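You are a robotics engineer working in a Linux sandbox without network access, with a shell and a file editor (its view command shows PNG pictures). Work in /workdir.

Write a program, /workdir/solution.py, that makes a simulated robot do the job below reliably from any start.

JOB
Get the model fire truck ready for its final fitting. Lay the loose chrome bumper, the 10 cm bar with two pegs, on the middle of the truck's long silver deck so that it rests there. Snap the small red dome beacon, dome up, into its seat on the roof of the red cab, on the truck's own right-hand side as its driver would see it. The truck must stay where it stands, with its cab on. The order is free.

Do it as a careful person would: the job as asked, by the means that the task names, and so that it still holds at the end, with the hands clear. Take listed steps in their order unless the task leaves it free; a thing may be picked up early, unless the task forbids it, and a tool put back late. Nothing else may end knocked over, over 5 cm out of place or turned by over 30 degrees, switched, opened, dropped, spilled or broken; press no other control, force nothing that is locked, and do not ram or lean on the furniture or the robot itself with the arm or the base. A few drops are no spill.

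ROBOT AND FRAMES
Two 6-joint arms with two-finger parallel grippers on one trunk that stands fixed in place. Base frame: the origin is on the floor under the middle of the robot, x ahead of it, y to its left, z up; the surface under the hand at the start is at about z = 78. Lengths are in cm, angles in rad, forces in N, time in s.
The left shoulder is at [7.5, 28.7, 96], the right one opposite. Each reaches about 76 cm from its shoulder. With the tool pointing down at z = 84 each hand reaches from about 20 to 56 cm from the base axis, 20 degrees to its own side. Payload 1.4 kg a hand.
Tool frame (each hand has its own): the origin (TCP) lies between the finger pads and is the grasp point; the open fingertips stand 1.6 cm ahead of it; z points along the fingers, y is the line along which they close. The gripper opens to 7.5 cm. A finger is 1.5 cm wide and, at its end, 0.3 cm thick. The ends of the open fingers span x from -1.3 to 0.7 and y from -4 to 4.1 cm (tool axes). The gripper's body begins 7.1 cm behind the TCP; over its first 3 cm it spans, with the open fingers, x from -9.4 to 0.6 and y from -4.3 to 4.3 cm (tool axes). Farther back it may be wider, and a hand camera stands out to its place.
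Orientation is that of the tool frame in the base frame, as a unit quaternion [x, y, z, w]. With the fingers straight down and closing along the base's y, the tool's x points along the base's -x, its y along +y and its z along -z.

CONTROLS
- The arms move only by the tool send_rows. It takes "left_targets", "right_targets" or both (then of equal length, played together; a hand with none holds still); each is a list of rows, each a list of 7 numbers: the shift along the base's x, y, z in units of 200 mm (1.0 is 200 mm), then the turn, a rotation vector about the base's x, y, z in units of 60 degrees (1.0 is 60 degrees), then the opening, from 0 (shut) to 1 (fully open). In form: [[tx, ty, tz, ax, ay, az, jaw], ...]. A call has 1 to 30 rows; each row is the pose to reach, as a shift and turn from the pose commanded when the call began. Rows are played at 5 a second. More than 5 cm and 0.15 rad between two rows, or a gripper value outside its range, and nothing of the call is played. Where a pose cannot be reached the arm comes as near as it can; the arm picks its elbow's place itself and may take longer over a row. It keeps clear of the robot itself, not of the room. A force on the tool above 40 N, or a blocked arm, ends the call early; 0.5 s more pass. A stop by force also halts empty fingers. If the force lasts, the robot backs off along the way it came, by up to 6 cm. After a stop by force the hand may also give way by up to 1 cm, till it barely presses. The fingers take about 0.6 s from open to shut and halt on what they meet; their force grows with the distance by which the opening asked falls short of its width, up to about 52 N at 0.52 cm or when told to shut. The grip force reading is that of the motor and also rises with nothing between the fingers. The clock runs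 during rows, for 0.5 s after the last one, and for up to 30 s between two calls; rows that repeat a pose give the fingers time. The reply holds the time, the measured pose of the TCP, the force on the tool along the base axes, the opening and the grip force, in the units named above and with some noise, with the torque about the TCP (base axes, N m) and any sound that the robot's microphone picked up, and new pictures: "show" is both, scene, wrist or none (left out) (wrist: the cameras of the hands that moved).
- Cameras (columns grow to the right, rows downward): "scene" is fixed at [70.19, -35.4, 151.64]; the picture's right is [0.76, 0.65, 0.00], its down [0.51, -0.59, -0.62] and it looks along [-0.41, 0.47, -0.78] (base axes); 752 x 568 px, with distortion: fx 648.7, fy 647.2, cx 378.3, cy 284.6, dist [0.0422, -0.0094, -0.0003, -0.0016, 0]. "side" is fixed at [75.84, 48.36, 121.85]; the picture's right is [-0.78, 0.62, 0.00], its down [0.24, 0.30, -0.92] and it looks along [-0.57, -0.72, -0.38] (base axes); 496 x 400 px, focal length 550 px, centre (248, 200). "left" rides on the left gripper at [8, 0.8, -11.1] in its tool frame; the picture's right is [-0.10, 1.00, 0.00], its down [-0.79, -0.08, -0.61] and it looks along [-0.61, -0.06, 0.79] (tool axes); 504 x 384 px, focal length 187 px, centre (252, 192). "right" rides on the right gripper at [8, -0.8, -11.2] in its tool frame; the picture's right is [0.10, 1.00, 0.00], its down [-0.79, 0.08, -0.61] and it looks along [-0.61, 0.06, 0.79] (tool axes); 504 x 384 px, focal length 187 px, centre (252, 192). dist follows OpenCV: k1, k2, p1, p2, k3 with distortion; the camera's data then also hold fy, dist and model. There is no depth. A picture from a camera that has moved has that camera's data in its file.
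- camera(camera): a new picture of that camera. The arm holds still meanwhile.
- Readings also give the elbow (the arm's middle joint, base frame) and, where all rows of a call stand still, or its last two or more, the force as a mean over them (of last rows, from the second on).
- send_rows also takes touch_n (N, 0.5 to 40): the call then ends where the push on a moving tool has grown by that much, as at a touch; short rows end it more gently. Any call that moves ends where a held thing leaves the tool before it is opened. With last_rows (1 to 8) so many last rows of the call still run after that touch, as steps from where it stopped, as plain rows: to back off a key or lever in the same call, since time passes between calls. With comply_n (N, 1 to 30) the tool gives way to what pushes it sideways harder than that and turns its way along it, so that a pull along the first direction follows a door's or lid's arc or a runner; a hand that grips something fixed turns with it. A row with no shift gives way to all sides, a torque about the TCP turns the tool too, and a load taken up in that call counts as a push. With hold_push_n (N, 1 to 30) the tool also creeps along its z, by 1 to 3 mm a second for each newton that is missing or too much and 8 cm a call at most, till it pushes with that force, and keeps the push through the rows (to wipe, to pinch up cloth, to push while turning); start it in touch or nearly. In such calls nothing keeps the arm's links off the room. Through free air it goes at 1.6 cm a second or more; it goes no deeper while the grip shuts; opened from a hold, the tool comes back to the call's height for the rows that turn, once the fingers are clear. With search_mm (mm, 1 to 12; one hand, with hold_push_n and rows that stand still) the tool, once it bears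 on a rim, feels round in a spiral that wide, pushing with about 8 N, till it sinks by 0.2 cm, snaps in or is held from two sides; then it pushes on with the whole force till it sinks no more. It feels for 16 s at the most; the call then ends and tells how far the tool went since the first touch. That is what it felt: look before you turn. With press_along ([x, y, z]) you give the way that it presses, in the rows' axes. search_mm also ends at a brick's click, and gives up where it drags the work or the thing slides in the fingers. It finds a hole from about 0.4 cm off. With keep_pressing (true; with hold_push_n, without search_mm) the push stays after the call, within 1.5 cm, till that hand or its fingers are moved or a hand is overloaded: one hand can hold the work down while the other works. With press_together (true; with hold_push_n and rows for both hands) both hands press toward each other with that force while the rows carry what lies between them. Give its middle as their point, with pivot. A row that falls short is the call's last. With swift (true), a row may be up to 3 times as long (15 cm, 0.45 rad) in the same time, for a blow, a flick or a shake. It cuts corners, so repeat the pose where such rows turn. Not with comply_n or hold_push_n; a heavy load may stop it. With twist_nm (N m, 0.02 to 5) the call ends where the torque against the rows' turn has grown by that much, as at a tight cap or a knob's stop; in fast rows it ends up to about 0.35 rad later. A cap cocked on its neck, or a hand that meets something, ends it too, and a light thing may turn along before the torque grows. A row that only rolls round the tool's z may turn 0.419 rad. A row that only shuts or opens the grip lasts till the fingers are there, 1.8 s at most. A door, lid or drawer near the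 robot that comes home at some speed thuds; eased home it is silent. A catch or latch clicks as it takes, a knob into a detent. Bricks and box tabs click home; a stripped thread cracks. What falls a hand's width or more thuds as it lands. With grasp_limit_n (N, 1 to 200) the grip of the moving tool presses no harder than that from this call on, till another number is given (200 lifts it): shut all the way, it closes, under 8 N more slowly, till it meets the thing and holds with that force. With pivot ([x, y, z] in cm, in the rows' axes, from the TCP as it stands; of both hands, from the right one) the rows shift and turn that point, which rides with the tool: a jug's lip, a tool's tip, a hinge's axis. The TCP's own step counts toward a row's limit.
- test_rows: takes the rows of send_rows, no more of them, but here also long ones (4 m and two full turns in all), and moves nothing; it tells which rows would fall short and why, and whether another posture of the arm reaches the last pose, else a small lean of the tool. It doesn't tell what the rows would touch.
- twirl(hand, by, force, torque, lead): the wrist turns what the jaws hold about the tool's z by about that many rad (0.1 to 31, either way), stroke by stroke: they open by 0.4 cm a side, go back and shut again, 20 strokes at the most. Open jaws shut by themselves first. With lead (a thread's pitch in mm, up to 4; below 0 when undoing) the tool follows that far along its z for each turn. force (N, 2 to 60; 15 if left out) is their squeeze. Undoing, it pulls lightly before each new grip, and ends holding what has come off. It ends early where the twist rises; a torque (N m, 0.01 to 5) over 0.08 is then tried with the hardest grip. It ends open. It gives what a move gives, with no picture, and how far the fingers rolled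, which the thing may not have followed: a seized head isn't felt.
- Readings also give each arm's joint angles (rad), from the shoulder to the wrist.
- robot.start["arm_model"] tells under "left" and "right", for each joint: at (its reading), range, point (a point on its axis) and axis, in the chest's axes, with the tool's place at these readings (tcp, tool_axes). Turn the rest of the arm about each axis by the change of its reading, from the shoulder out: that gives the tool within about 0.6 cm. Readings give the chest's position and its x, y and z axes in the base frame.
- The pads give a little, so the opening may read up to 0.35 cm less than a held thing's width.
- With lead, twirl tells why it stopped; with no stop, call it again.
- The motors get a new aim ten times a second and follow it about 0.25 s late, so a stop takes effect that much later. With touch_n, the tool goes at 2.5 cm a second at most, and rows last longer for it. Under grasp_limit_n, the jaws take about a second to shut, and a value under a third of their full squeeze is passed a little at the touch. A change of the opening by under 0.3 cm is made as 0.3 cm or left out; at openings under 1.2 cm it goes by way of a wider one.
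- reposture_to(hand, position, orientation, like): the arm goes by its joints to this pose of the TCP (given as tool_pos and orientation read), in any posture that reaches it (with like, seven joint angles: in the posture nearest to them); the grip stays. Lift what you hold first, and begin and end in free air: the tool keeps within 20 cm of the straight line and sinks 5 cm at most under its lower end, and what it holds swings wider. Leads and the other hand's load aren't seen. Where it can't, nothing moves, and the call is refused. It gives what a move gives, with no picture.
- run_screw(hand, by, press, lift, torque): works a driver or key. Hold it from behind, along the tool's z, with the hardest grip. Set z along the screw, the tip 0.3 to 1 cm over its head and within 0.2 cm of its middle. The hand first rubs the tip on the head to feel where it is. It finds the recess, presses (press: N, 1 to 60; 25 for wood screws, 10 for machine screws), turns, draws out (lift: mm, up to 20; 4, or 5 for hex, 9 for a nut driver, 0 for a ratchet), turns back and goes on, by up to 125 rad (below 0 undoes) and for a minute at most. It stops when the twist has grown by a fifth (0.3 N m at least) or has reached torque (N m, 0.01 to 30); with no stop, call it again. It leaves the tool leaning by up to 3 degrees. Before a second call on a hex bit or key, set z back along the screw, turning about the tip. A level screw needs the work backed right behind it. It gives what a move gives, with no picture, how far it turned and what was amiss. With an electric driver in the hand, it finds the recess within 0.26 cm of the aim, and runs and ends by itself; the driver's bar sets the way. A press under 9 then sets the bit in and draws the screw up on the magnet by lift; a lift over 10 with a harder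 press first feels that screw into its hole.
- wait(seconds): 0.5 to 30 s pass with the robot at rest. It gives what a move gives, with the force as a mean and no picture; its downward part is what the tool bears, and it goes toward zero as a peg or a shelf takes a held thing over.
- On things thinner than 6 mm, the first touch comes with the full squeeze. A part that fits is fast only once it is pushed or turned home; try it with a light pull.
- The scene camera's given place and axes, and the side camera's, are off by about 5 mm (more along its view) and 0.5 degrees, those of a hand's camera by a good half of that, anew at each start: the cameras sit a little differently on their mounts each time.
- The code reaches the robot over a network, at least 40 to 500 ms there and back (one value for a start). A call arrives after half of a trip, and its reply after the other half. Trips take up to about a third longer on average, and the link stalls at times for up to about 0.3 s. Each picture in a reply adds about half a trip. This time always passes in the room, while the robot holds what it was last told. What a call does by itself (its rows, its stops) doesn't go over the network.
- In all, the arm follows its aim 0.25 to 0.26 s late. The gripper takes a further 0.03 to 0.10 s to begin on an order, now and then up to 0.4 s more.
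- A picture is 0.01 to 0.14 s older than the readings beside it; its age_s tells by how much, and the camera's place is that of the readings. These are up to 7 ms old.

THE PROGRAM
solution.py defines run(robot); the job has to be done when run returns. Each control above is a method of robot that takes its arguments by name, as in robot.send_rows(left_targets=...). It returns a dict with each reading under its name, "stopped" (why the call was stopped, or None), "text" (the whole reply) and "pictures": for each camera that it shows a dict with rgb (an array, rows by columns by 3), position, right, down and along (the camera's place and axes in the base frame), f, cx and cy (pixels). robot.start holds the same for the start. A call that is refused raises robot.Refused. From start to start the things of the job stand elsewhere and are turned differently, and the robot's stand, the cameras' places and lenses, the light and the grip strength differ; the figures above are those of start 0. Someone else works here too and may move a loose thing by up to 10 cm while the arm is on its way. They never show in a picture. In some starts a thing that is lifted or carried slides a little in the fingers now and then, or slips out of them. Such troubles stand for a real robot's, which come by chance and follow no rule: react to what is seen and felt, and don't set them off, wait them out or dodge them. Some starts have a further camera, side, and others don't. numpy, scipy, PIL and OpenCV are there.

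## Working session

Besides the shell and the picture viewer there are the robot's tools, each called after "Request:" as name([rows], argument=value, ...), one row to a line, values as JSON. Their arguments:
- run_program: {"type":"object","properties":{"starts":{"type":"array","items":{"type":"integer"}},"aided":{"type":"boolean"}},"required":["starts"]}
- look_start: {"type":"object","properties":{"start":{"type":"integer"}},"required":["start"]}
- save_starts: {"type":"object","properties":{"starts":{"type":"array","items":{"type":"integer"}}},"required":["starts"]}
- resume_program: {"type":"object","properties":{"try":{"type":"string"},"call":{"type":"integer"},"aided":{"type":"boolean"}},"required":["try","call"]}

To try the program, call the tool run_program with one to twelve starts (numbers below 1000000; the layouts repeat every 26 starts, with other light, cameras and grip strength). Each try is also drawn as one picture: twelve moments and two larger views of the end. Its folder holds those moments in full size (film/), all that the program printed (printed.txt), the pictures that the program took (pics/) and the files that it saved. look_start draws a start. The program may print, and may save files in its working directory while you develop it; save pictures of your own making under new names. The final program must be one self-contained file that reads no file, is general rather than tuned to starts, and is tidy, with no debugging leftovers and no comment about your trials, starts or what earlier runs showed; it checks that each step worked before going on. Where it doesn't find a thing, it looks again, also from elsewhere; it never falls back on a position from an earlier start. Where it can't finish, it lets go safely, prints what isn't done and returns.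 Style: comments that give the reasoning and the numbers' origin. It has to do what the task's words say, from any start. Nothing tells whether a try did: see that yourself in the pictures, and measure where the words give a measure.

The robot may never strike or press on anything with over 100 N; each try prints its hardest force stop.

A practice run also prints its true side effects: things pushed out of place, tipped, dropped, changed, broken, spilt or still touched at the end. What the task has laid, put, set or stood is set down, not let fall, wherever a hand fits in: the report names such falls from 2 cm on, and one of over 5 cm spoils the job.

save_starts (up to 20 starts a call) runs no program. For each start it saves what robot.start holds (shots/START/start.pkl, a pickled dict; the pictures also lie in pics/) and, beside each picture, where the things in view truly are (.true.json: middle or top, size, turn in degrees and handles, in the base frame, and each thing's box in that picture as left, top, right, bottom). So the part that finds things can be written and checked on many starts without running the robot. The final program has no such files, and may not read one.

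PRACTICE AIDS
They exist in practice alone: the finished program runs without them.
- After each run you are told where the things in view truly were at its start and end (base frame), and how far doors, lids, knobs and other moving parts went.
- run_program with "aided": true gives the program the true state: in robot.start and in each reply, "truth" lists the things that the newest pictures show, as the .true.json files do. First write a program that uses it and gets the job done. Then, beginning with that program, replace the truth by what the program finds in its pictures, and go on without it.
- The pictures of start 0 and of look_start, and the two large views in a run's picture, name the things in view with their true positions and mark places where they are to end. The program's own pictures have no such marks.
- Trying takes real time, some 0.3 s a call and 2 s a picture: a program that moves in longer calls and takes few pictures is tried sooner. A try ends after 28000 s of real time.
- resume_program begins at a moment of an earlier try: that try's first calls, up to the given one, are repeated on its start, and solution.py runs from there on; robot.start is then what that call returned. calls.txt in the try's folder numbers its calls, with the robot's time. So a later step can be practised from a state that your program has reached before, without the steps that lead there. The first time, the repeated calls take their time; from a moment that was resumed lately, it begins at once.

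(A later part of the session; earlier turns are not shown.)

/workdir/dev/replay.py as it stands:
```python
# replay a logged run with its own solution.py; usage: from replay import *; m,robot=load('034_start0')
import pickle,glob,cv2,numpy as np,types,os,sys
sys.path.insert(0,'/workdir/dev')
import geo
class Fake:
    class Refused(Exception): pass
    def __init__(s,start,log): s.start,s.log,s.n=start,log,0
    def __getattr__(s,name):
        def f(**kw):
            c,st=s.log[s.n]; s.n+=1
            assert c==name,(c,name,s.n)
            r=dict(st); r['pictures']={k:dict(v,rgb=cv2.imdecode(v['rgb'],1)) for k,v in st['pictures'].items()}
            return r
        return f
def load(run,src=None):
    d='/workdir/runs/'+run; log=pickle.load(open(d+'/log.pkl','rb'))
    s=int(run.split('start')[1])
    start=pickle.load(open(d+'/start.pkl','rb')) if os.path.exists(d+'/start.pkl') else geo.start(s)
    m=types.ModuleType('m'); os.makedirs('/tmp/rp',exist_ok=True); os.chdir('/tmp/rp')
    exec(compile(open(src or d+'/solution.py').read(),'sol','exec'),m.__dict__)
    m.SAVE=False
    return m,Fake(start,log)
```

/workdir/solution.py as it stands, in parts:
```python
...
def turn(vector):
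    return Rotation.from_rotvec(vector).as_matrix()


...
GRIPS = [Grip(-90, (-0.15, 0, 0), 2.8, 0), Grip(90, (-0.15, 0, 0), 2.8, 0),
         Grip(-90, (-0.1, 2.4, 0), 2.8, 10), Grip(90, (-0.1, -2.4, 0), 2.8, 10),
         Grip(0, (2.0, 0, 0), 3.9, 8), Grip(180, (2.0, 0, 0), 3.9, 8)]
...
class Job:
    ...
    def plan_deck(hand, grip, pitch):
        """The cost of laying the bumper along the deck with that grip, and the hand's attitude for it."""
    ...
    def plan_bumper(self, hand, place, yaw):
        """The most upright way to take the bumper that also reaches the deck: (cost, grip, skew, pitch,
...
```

```bash
cd /workdir/dev; cat src/a_head.py src/b_vis.py src/c_find.py; cat rep2.sh
```

```text
"""Lay the chrome bumper on the fire truck's deck and snap the beacon into the cab's roof.

One hand steadies the truck while the other takes the beacon, taps for the seat's hole and presses
till it snaps. Then the bumper is taken, set down on the deck, and checked in a picture.

The arms' readings are off by millimetres and degrees, so the hand cameras measure each hand
against the truck itself. Places are in cm in the truck's frame: the origin on the floor under the
cab's middle, y the way the truck drives, x to its driver's right, z up. Throughout, p is a hand's
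place (its TCP), R its axes and q its arm's joint angles.
"""
import collections
import copy
import itertools
import re

import cv2
import numpy as np
from scipy.spatial.transform import Rotation

UP = np.array([0.0, 0.0, 1.0])
TABLE = 78.0  # the surface's height, as given

# The truck's measures, taken from pictures of the model.
DECK_Z, DECK_HALF, DECK_REAR, DECK_FRONT, DECK_PLATE = 83.8, 4.83, -39.2, -7.35, 0.2
LEDGE_X, LEDGE_Z, LEDGE_REAR = -4.57, 84.7, -27.6  # a step along the deck's left side
STEP_X = -2.4                                      # its inner edge
DECK_MIDDLE = np.array([0.2, -18.6, DECK_Z])       # of the free stretch beside that step
SEAT = np.array([2.40, 0.56, 87.32])               # the front boss on the roof's right side
SEAT_SLOPE = np.array([0.24, 0.0, 1.0])            # the normal of the roof there
# The roof is a convex cap: rings of (height, half width, y where the round front begins, front).
ROOF_RINGS, ROOF_REAR = ((86.5, 3.89, 1.9, 3.92), (87.15, 3.28, 1.7, 3.4), (87.5, 1.5, 0.5, 1.8)), -4.45
TRUCK_BOXES = np.array([
    [[-4.0, -4.5, TABLE], [4.0, 4.2, 87.5]],       # cab
    [[-5.0, -7.4, TABLE], [5.0, 5.6, 84.0]],       # bonnet and mudguards
    [[-5.0, -40.4, TABLE], [5.0, -7.3, DECK_Z]],   # body
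    [[-4.6, -27.7, TABLE], [-2.4, -7.3, LEDGE_Z]],  # step
    [[-2.1, -10.5, TABLE], [2.1, -7.0, 86.5]]])    # boom rest

# The bumper in its own frame: the origin under the bar's middle, x the way the pegs point.
BAR_HEIGHT, BAR_WIDTH, BAR_HALF = 0.95, 1.55, 4.8
STRIP_HALF = np.array([0.54, 2.85])                # the cream strip on top of the bar
PEG_Y, PEG_Z, PEG_END = 1.2, 0.4, 2.75

# The beacon: a red dome on a chrome rim with a peg below; heights above the peg's end.
DOME_WIDTH, DOME_Z = 0.75, 0.8

# A finger's outline as its hand's camera sees it: (tool x, thickness outward from the pad, tool z).
FINGER = np.array([[-2.78, 0, -1.5], [-0.46, 0, 1.6], [0.59, 0, 1.6], [0.59, 0.29, 1.6],
                   [0.66, 0.74, -1.16], [0.66, 1.3, -2.5]])
FULL_OPEN = 7.5


class Trouble(Exception):
    """A step did not work; the text says which."""


def turn(vector):
    return Rotation.from_rotvec(vector).as_matrix()


def square(axes):
    """The nearest exact rotation; rounding errors would otherwise grow from fit to fit."""
    return Rotation.from_matrix(axes).as_matrix()


def turn_between(start, end):
    return Rotation.from_matrix(end @ start.T).as_rotvec()


def attitude(yaw, pitch=0.0, roll=0.0):
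    """Tool axes from degrees. All zero: fingers down, closing along y, the camera on the -x side.
    Pitch leans the fingers away from the camera, roll leans them along their closing line."""
    return Rotation.from_euler("ZYX", [yaw, -pitch, roll], degrees=True).as_matrix() @ np.diag([-1, 1, -1])


def length(vectors):
    return np.linalg.norm(vectors, axis=-1)


def best_of(findings):
    """Each finding begins with its score."""
    return max(findings, key=lambda finding: finding[0])


# ---------------------------------------------------------------- pictures

class View:
    """A picture, freed of distortion, with its camera's place and axes in some frame."""

    def __init__(self, picture):
        self.focal = np.array([picture["f"], picture.get("fy", picture["f"])])
        self.centre = np.array([picture["cx"], picture["cy"]]) - 0.5  # in pixel indices
        rgb = picture["rgb"]
        if "dist" in picture:
            lens = np.diag([*self.focal, 1.0])
            lens[:2, 2] = self.centre
            rgb = cv2.undistort(rgb, lens, np.array(picture["dist"], float))
        self.place = np.array(picture["position"], float)
        self.axes = square(np.transpose([picture["right"], picture["down"], picture["along"]]))
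        self.red, self.green, self.blue = cv2.split(cv2.GaussianBlur(rgb.astype(np.float32), (0, 0), 0.6))
        # Independent of the brightness: about 0.1 on wood and 0.6 on red paint.
        self.redness = (self.red - self.green) / (self.red + self.green + self.blue + 30)
        self.clear = np.ones(rgb.shape[:2], np.float32)  # 0 where the own gripper is in the way

    def carried(self, axes, shift):
        """The same picture with the camera turned about the origin, then shifted."""
        other = copy.copy(self)
        other.place, other.axes = axes @ self.place + shift, axes @ self.axes
        return other

    def inside(self, axes, origin):
        """The same picture in the frame that has these axes and this origin."""
        return self.carried(axes.T, -axes.T @ origin)

    def project(self, points):
        seen = (points - self.place) @ self.axes
        return seen[..., :2] / np.maximum(seen[..., 2:], 0.01) * self.focal + self.centre

    def ray(self, pixel):
        return self.axes @ np.r_[(pixel - self.centre) / self.focal, 1.0]

    def on_level(self, pixel, z):
        ray = self.ray(pixel)
        return self.place + ray * (z - self.place[2]) / ray[2]

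    def read(self, image, pixels, quality=cv2.INTER_LINEAR):
        """The image's values at a two-dimensional array of pixels; 0 outside the picture."""
        return cv2.remap(image, np.clip(pixels, -9, 9999).astype(np.float32), None, quality)

    def sees(self, pixels):
        return self.read(self.clear, pixels) > 0.99

    def behind_truck(self, points, margin):
        """Which points the truck, grown by the margin, hides or contains."""
        hidden = np.zeros(points.shape[:-1], bool)
        for low, high in TRUCK_BOXES:
            ends = [(side - self.place) / (points - self.place + 1e-9) for side in (low - margin, high + margin)]
            enter, leave = np.minimum(*ends).max(-1), np.maximum(*ends).min(-1)
            hidden |= (enter < leave) & (enter < 1) & (leave > 0)
        return hidden


def level_grid(centre, half, step, yaw=0.0):
    """Points on a level square; the first index runs along its x, the second along its y."""
    ticks = np.arange(-round(half / step), round(half / step) + 1) * step
    x, y = np.meshgrid(ticks, ticks, indexing="ij")
    return np.stack([x, y, np.zeros_like(x)], -1) @ turn(UP * yaw).T + centre


def box_mean(image, step, x, y):
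    """For each cell of a level grid, the mean over the box that spans x and y (cm) from it."""
    reach = int(np.ceil(np.abs([*x, *y]).max() / step))
    cells = np.arange(-reach, reach + 1) * step
    across, along = (np.clip(np.minimum(cells - low, high - cells) / step + 0.5, 0, 1) for low, high in (x, y))
    return cv2.sepFilter2D(image, -1, along / along.sum(), across / across.sum(), borderType=cv2.BORDER_CONSTANT)


def outline(view, corners, spacing):
    """Points along a chain of corners, and the normals of their picture. They point outward
    where the chain runs clockwise in the picture."""
    run = np.r_[0, np.cumsum(length(np.diff(corners, axis=0)))]
    stations = np.arange(spacing / 2, run[-1], spacing)
    points, ahead = (np.column_stack([np.interp(s, run, c) for c in corners.T]) for s in (stations, stations + 0.01))
    step = view.project(ahead) - view.project(points)
    return points, np.column_stack([step[:, 1], -step[:, 0]]) / (length(step)[:, None] + 1e-9)


def find_edges(view, image, points, normals, reach):
    """Where, within reach (px) along each normal, the image falls most steeply.
    Gives the pixels, which of them could be seen and which of them are real edges."""
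    pixels = view.project(points)
    offsets = np.arange(-reach - 1, reach + 1.1, 0.5)
    lines = pixels[:, None] + offsets[None, :, None] * normals[:, None]
    values = view.read(image, lines, cv2.INTER_CUBIC)
    fall, offsets = values[:, :-2] - values[:, 2:], offsets[1:-1]
    best = 1 + np.argmax((fall * np.exp(-0.5 * (offsets / reach) ** 2))[:, 1:-1], axis=1)
    before, peak, after = (fall[np.arange(len(best)), best + k] for k in (-1, 0, 1))
    between = np.clip(0.5 * (before - after) / np.minimum(before - 2 * peak + after, -1e-3), -1, 1)
    seen = view.sees(lines).all(axis=1)
    # 8 grey levels a pixel stand well above the cameras' grain.
    return pixels + (offsets[best] + 0.5 * between)[:, None] * normals, seen, seen & (peak > 8)


def nudged(view, pivot, by):
    """The view with its camera shifted by by[:3] and turned about the pivot by by[3:]."""
    axes = turn(by[3:])
    return view.carried(axes, pivot - axes @ pivot + by[:3])


def settle(misses, by, stray):
    """Improve six numbers, each expected within about 1 of 0, so that misses(by) (px) get small.
    Misses beyond stray count little."""
    slopes = np.column_stack([(misses(by + 0.01 * unit) - misses(by)) / 0.01 for unit in np.eye(6)])
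    for _ in range(3):
        miss = misses(by)
        weighted = slopes.T / (1 + (miss / stray) ** 2)
        by = by - np.linalg.solve(weighted @ slopes + np.eye(6), weighted @ miss + by)
    return by


def fit_edges(view, outlines, pivot, slack, reaches, guess=np.zeros(6)):
    """Move the camera till the model's outlines lie on the picture's edges.

    outlines(view) lists (image, points, normals), each image being high inside. slack is how far
    the camera may be off: three shifts (cm) and three turns about the pivot (rad); guess is in
    units of it. Gives the moved view and, for each outline, how many of its points could be seen
    and how many of them fit within a pixel."""
    by = guess
    for reach in reaches:
        now = nudged(view, pivot, by * slack)
        parts = [(points, normals, *find_edges(now, image, points, normals, reach))
                 for image, points, normals in outlines(now)]
        points, normals, edges, _, real = map(np.concatenate, zip(*parts))

        def misses(by):
            return ((nudged(view, pivot, by * slack).project(points[real]) - edges[real]) * normals[real]).sum(axis=1)

        by = settle(misses, by, 0.3 * reach)
    now = nudged(view, pivot, by * slack)
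    return now, [(seen.sum(), (real & (np.abs(((now.project(points) - edges) * normals).sum(axis=1)) < 1)).sum())
                 for points, normals, edges, seen, real in parts]


def align_with_table(view, before):
    """The view with its camera where the table's grain shows it to be, going by an earlier view
    from close by; or None. This is good to about 0.2 mm."""
    def grain(view):
        light = np.log(view.red + view.green + 20)
        return np.clip(128 + 600 * (light - cv2.GaussianBlur(light, (0, 0), 4)), 0, 255).astype(np.uint8)

    grains = grain(before), grain(view)
    free = cv2.erode((before.clear * view.clear).astype(np.uint8), np.ones((21, 21)), borderValue=0)
    marks = cv2.goodFeaturesToTrack(grains[0], 0, 0.002, 8, mask=free, blockSize=9)  # the clearest first
    if marks is None:
        return None
    marks = marks[:, 0]
    points = np.array([before.on_level(mark, TABLE) for mark in marks])
    near = (length(points - before.place) < 22) & ((points - before.place) @ before.axes[:, 2] > 0)
    chosen = np.flatnonzero(near & ~before.behind_truck(points, 1.5))[:150]
    if len(chosen) < 30:
        return None
    points, slack = points[chosen], np.array([0.3, 0.3, 0.3, 0.02, 0.02, 0.02])
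    found = cv2.calcOpticalFlowPyrLK(*grains, marks[chosen], view.project(points).astype(np.float32),
                                     winSize=(15, 15), maxLevel=1, flags=cv2.OPTFLOW_USE_INITIAL_FLOW)[0]

    def misses(by):
        return (nudged(view, view.place, by * slack).project(points) - found).ravel()

    by = np.zeros(6)
    for stray in (2, 0.7, 0.3, 0.2):
        by = settle(misses, by, stray)
    return nudged(view, view.place, by * slack) if (length(misses(by).reshape(-1, 2)) < 0.4).sum() >= 30 else None


# ---------------------------------------------------------------- the truck

def roof_points():
    """First the arch at the cab's open back, from left to right, then the rings' round fronts."""
    arch = sorted((side * half, ROOF_REAR, z) for z, half, _, _ in ROOF_RINGS for side in (-1, 1))
    fronts = [(half * np.cos(angle), start + (front - start) * np.sin(angle), z)
              for z, half, start, front in ROOF_RINGS for angle in np.linspace(0, np.pi, 25)]
    return np.array(arch + fronts)


ROOF = roof_points()


def truck_outlines(view):
    """The red roof's silhouette and the silver deck's rim, which stands out in the blue channel."""
    hull = cv2.convexHull(view.project(ROOF).astype(np.float32), returnPoints=False)[:, 0]
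    chain = []
    for here, there in zip(hull, np.roll(hull, -1)):  # across the back, follow the arch
        chain += range(here, there, np.sign(there - here)) if max(here, there) < 2 * len(ROOF_RINGS) else [here]
    roof = outline(view, ROOF[chain + chain[:1]], 0.25)

    def edge(side, start, end):
        """Of the plate's upper and lower edge, the outer one as the camera sees it."""
        z = DECK_Z - DECK_PLATE * (side * view.place[0] > DECK_HALF)
        return [side * DECK_HALF, start, z], [side * DECK_HALF, end, z]

    rim = outline(view, np.array([*edge(1, DECK_FRONT, DECK_REAR), *edge(-1, DECK_REAR, LEDGE_REAR)]), 0.6)
    ledge = outline(view, np.array([[LEDGE_X, LEDGE_REAR, LEDGE_Z], [LEDGE_X, DECK_FRONT, LEDGE_Z]]), 0.6)
    return [(view.red - view.green, *roof), (view.blue, *map(np.vstack, zip(rim, ledge)))]


def find_truck(view):
    """Search a view in the base frame for a silver oblong with a red roof ahead of it.
    Gives the score (1 for a perfect match), the frame's origin and its yaw."""
    step, centre = 0.5, np.array([45.0, 0, 0])  # the middle of the arms' working range
    red = np.clip((view.redness - 0.25) / 0.2, 0, 1)
    # Silver is colourless and among the brightest things in the blue channel.
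    silver = np.clip(1.5 * view.blue / np.percentile(view.blue, 90) - 0.5, 0, 1)
    silver *= np.clip((view.blue / (view.red + 1) - 0.55) / 0.15, 0, 1)

    def best_at(yaw):
        grid = level_grid(centre, 60, step, yaw)
        roof = view.read(red, view.project(grid + UP * ROOF_RINGS[1][0]))
        deck = view.read(silver, view.project(grid + UP * DECK_Z))
        along = (DECK_REAR, DECK_FRONT)
        beside = np.maximum(*(box_mean(deck, step, x, along) for x in ((-7, -5.3), (5.3, 7))))
        behind = box_mean(deck, step, (-4.5, 4.5), (DECK_REAR - 3, DECK_REAR - 1))
        body = box_mean(deck, step, (-4.5, 4.5), along) - 0.7 * beside - 0.1 * behind
        cab = box_mean(roof, step, (-3.5, 3.5), (-4.2, 3.4)) - 0.3 * box_mean(roof, step, (-3.5, 3.5), (-7, -4.8))
        score = np.sqrt(np.maximum(body, 0) * np.maximum(cab, 0))
        cell = np.unravel_index(score.argmax(), score.shape)
        return score[cell], grid[cell], yaw

    _, _, rough = best_of(map(best_at, np.radians(np.arange(-180, 180, 6))))
    return best_of(map(best_at, rough + np.radians(np.arange(-4, 4.1, 1))))


def align_with_truck(view, pivot, slack, least=50):
    """The view with its camera's true pose in the truck's frame, or None unless at least that many
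    points of the truck's outline fit. pivot and slack are as for fit_edges.

    A narrowing random search first finds a pose where the outlines part what is red or silver
    from what is not; that brings the edges within reach of the fine fit."""
    (_, *roof), (_, *deck) = truck_outlines(view)
    # The cowl and the pillars are red too, but thin: opening the image leaves the roof alone.
    broad = cv2.morphologyEx(view.redness, cv2.MORPH_OPEN, cv2.getStructuringElement(cv2.MORPH_ELLIPSE, (9, 9)))
    parts = ((broad / 0.3, *roof), (np.log(view.blue + 20) / 0.5, *deck))
    chance, best = np.random.default_rng(0), np.zeros((30, 6))
    for spread, gap in ((1.0, 6), (0.5, 5), (0.25, 4), (0.12, 3), (0.06, 2.5)):
        tries = np.vstack([best, np.repeat(best, 40, axis=0) + spread * chance.standard_normal((1200, 6))])
        shifts, turns = (tries * slack)[:, None, :3], turn((tries * slack)[:, 3:])
        score = -0.5 * (tries ** 2).sum(axis=1)
        for image, points, normals in parts:
            image = cv2.GaussianBlur(image, (0, 0), gap / 2)
            pixels = view.project((points[::2] - pivot - shifts) @ turns + pivot)
            inner, outer = pixels - gap * normals[::2], pixels + gap * normals[::2]
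            contrast = np.clip(view.read(image, inner) - view.read(image, outer), -1, 1)
            score += (contrast * view.sees(inner) * view.sees(outer)).sum(axis=1)
        best = tries[np.argsort(-score)[:30]]
    fitted, counts = fit_edges(view, truck_outlines, pivot, slack, (3, 3, 2, 2, 2, 2), best[0])
    (roof_seen, roof_fits), (deck_seen, deck_fits) = counts
    # A true pose explains nearly all of the roof's outline, a false one about a third by chance.
    enough = roof_fits + deck_fits >= max(0.5 * (roof_seen + deck_seen), least)
    return fitted if enough and roof_fits >= 0.55 * roof_seen else None


def finger_outlines(view, width):
    """Both fingers' outlines in the tool's frame; they are darker than what lies behind."""
    finger = FINGER + [0, width / 2, 0]
    dark = -np.maximum(np.maximum(view.red, view.green), view.blue)
    return [(dark, *outline(view, chain, 0.2)) for chain in (finger, finger[::-1] * [1, -1, 1])]


def mask_gripper(view, width):
    """Mark the fingers and the body behind them in a view that is in the tool's frame."""
    view.clear = view.clear.copy()
    finger = np.vstack([FINGER, [[0.7, 3.2, -5.5], [-6.5, 0, -5.5]]]) + [0, width / 2, 0]
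    body = np.array(list(itertools.product((-9.4, 0.6), (-5.5, 5.5), (-6.5, -10.0))))
    for part in (finger, finger * [1, -1, 1], body):
        hull = cv2.convexHull(view.project(part).round().astype(np.int32))
        cv2.fillConvexPoly(view.clear, hull, 0)
    view.clear = cv2.erode(view.clear, np.ones((3, 3)))


# ---------------------------------------------------------------- the loose parts

def over_deck(points):
    return (np.abs(points[..., 0]) < DECK_HALF) & (points[..., 1] > DECK_REAR) & (points[..., 1] < DECK_FRONT)


def find_bumper(view, centre, radius, level):
    """Search a level surface round centre for the cream strip: an even, bright oblong that is
    darker all round and has chrome at both ends. Gives the score, the place and the yaw."""
    step = 0.2
    # Chrome gleams white; the strip has only about 0.6 as much blue as red.
    light = np.log(view.red + view.green + 40) - 4 * np.clip(view.blue / (view.red + 10) - 0.8, 0, 0.2)
    x, y = STRIP_HALF
    middle = np.r_[centre[:2], level + BAR_HEIGHT]

    def best_at(yaw, middle, radius):
        grid = level_grid(middle, radius + 5, step, yaw)
        pixels = view.project(grid)
        image = view.read(light, pixels)
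        body = (0.1 - x, x - 0.1), (0.1 - y, y - 0.1)
        strip = box_mean(image, step, *body)
        uneven = np.sqrt(np.maximum(box_mean(image ** 2, step, *body) - strip ** 2, 0))
        rises = np.array([strip - box_mean(image, step, *box) for box in (
            ((x + 0.1, x + 0.5), (-y, y)), ((-x - 0.5, -x - 0.1), (-y, y)),
            ((-x, x), (y + 0.1, y + 1.5)), ((-x, x), (-y - 1.5, -y - 0.1)))]).clip(max=0.8)
        score = 0.5 * rises.mean(axis=0) + rises.min(axis=0) - uneven
        whole = box_mean(view.sees(pixels).astype(np.float32), step, (-1, 1), (-y - 1, y + 1)) > 0.97
        score[~whole | (length(grid - middle) > radius)] = -1
        cells = score > 0
        possible = ~view.behind_truck(grid[cells], 0.3)
        if level > TABLE + 3:  # on the deck, both ends of the strip must be borne
            possible = np.all([over_deck(grid[cells] + end * turn(UP * yaw)[:, 1]) for end in (-y, y)], axis=0)
            possible &= ~view.behind_truck(grid[cells], 0)
        score[cells] = np.where(possible, score[cells], -1)
        cell = np.unravel_index(score.argmax(), score.shape)
        return score[cell], grid[cell], yaw

    _, middle, yaw = best_of(best_at(yaw, middle, radius) for yaw in np.radians(np.arange(0, 180, 9)))
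    score, middle, yaw = best_of(best_at(yaw + by, middle, 1) for by in np.radians(np.arange(-6, 7, 2)))
    return score, middle - UP * BAR_HEIGHT, yaw


def measure_bumper(view, place, yaw, slack):
    """From close by: the strip's edges give the bumper's place, which may be off by slack (cm, along
    x, y and z), and the pegs tell its two long sides apart. Gives place and yaw, or None."""
    own = view.inside(turn(UP * yaw), place)
    middle = own.project(np.array([[(0, y, BAR_HEIGHT) for y in np.linspace(-2, 2, 15)]]))
    light = view.red + view.green
    # The chrome round the strip is darker or, where it gleams, bluer.
    tint = np.median(view.read(view.blue / (view.red + 1), middle))
    cream = light - 4 * np.maximum(view.blue - (tint + 0.03) * view.red, 0)
    corners = np.column_stack([STRIP_HALF * [[1, 1], [1, -1], [-1, -1], [-1, 1], [1, 1]], np.full(5, BAR_HEIGHT)])
    fitted, [(seen, fits)] = fit_edges(own, lambda v: [(cream, *outline(v, corners, 0.1))],
                                       np.zeros(3), np.r_[slack, 0.02, 0.02, 0.05], (5, 4, 3, 2, 2))
    if fits < 0.7 * max(seen, 90):
        return None
    axes = view.axes @ fitted.axes.T
    place, yaw = view.place - axes @ fitted.place, np.arctan2(axes[1, 0], axes[0, 0])

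    def pegs(side):
        """How much two thin lines on that side differ from what lies beside them."""
        lines = np.array([(side * x, y, PEG_Z) for x in np.linspace(1.3, PEG_END - 0.2, 12) for y in (-PEG_Y, PEG_Y)])
        pixels = fitted.project(np.array([lines + [0, aside, 0] for aside in (-0.4, 0, 0.4)]))
        left, peg, right = view.read(light, pixels)
        return (np.minimum(np.abs(peg - left), np.abs(peg - right)) * view.sees(pixels).all(axis=0)).mean()

    return place, yaw + (np.pi if pegs(-1) > pegs(1) else 0)


def find_beacon(view, centre, radius):
    """Search the table round centre for a red spot of the dome's size that stands alone.
    Gives how much redder it is than all that lies round it, and the dome's place."""
    step = 0.1
    grid = level_grid(np.r_[centre[:2], TABLE + DOME_Z], radius + 1.5, step)
    pixels = view.project(grid)
    spot = cv2.GaussianBlur(view.read(view.redness, pixels), (0, 0), DOME_WIDTH / 4.2 / step)
    ring = cv2.circle(np.zeros((27, 27), np.uint8), (13, 13), 13, 1)  # 1.3 cm round the middle
    score = spot - cv2.dilate(spot, ring)
    score[~view.sees(pixels) | (length((grid - centre)[..., :2]) > radius)] = 0
    peaks = (score > 0.06) & (score == cv2.dilate(score, np.ones((15, 15))))
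    peaks[peaks] = ~view.behind_truck(grid[peaks], 0.6)
    return best_of([(0, None), *zip(score[peaks], grid[peaks])])


def measure_dome(view, place, reach):
    """The middle pixel of the red spot within reach (cm) of place, or None if it is no dome."""
    zoom, scale = 4, view.focal[0] / ((place - view.place) @ view.axes[:, 2])  # px per cm there
    half = int((reach + DOME_WIDTH) * scale * zoom)
    pixels = view.project(place) + np.moveaxis(np.mgrid[-half:half + 1, -half:half + 1][::-1], 0, -1) / zoom
    redness = view.read(view.redness, pixels, cv2.INTER_CUBIC)
    ground, paint = np.percentile(redness, (40, 99))
    red = redness > max((ground + paint) / 2, ground + 0.08)
    spots = []
    for contour in cv2.findContours(red.astype(np.uint8), cv2.RETR_EXTERNAL, cv2.CHAIN_APPROX_NONE)[0]:
        moments = cv2.moments(cv2.convexHull(contour))  # the hull fills in the highlights
        width = 2 * np.sqrt(moments["m00"] / np.pi) / (scale * zoom)
        if 0.6 * DOME_WIDTH < width < 1.6 * DOME_WIDTH:
            spots.append(np.array([moments["m10"], moments["m01"]]) / moments["m00"] - half)
    nearest = min(spots, key=length, default=None)
    return None if nearest is None else view.project(place) + nearest / zoom


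#!/bin/sh
# one compact line per stage
for d in /workdir/runs/$1_*; do f=$d/notes.txt; echo "== $(basename $d) homing $(grep -c home_in $f) taps $(grep -c ' tap ' $f) rocks $(grep -c ' rock ' $f) | $(grep 'plan left' $f | head -1 | sed 's/.*left//; s/ \[.*//') $(grep 'closed <' $f | sed 's/.*\] t/t/; s/ y.*> / w/; s/ \[.*//' | tr '\n' ' ') | $(grep -E 'plan (right|left) \([0-9.]* \(' $f | tail -1 | sed 's/.*plan//') $(grep 'closed bumper' $f | sed 's/.*closed bumper/w/; s/\[.*\] t/t/' | tr '\n' ' ') | $(grep -E 'final' $f | tail -1| sed 's/.* bu/bu/')"; grep -E "TROUBLE" $f | sed 's/<[lr] dp[^R]*dR\[[^]]*\]//; s/  */ /g' | cut -c1-190; done
```

```bash
cd /workdir/dev; cat > cov.py <<'E'
from replay import *
import geo, time
from multiprocessing import Pool
cv2.setNumThreads(1)
def job(cab):
    m,robot=load('069_start130','/workdir/solution.py'); j=m.Job(robot); m.note=lambda *a:None
    for h in j.hands: h.frame,h.origin=np.eye(3),np.array([*cab,0.])
    return m,j
CABS=[(40,4.8),(40,9.8),(40,14.8),(45,9.8),(45,14.8),(50,14.8)]
def one(a):
    cab,seed=a; m,j=job(cab); rng=np.random.default_rng(seed); out=[]
    while len(out)<8:
        p=np.array([rng.uniform(8.4,13.7),rng.uniform(-36.6,-13.6),78]); 
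        d=rng.uniform(2,10); t=rng.uniform(0,6.28); p[:2]+=d*np.array([np.cos(t),np.sin(t)]); yaw=rng.uniform(-np.pi,np.pi)
        c=np.array([(-.8,-5,0),(-.8,5,0),(.8,5,0),(.8,-5,0),(2.75,1.3,0),(2.75,-1.3,0)])@m.turn(m.UP*yaw).T+p
        if c[:,0].min()<5.8: continue
        t0=time.process_time()
        pl=[j.plan_bumper(h,p,yaw) for h in j.hands]
        out.append((cab,p[:2].round(1),round(np.degrees(yaw)),[None if x is None else round(x[0]) for x in pl],round(time.process_time()-t0)))
    return out
if __name__=='__main__':
    for cab in CABS:
        m,j=job(cab)
        print(cab,[[ (pitch,round(j.plan_deck(h,m.GRIPS[0],pitch)[0],1)) for pitch in (-12,0,12,24)] for h in j.hands])
    R=sum(Pool(os.cpu_count()).map(one,[(c,s+10*i) for i,c in enumerate(CABS) for s in range(2)]),[])
    bad=[r for r in R if r[3]==[None,None]]; print(len(R),len(bad),max(r[4] for r in R))
    for r in bad: print(r)
E
time python3 cov.py
```

```text
(40, 4.8) [[(-12, inf), (0, inf), (12, inf), (24, 34.2)], [(-12, 24.8), (0, 24.6), (12, 24.6), (24, 24.7)]]
(40, 9.8) [[(-12, inf), (0, inf), (12, 43.2), (24, 26.9)], [(-12, 24.7), (0, 24.5), (12, 24.6), (24, 24.6)]]
(40, 14.8) [[(-12, inf), (0, 46.9), (12, 26.9), (24, 26.9)], [(-12, inf), (0, 24.4), (12, 24.5), (24, 24.5)]]
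(45, 9.8) [[(-12, inf), (0, inf), (12, inf), (24, 35.7)], [(-12, 28.1), (0, 24.5), (12, 24.6), (24, 24.7)]]
(45, 14.8) [[(-12, inf), (0, inf), (12, 44.4), (24, 27.0)], [(-12, inf), (0, 48.1), (12, 24.5), (24, 24.6)]]
(50, 14.8) [[(-12, inf), (0, inf), (12, inf), (24, 58.3)], [(-12, 28.1), (0, inf), (12, inf), (24, 27.0)]]
96 5 4
((50, 14.8), array([ 18.9, -18.5]), -95, [None, None], 2)
((50, 14.8), array([ 16.9, -24.2]), -140, [None, None], 3)
((50, 14.8), array([ 22.7, -22.4]), 36, [None, None], 3)
((50, 14.8), array([ 17.7, -25.1]), -95, [None, None], 2)
((50, 14.8), array([ 15.9, -21.4]), -146, [None, None], 3)
real	1m40.227s
user	3m9.958s
sys	0m0.414s
```

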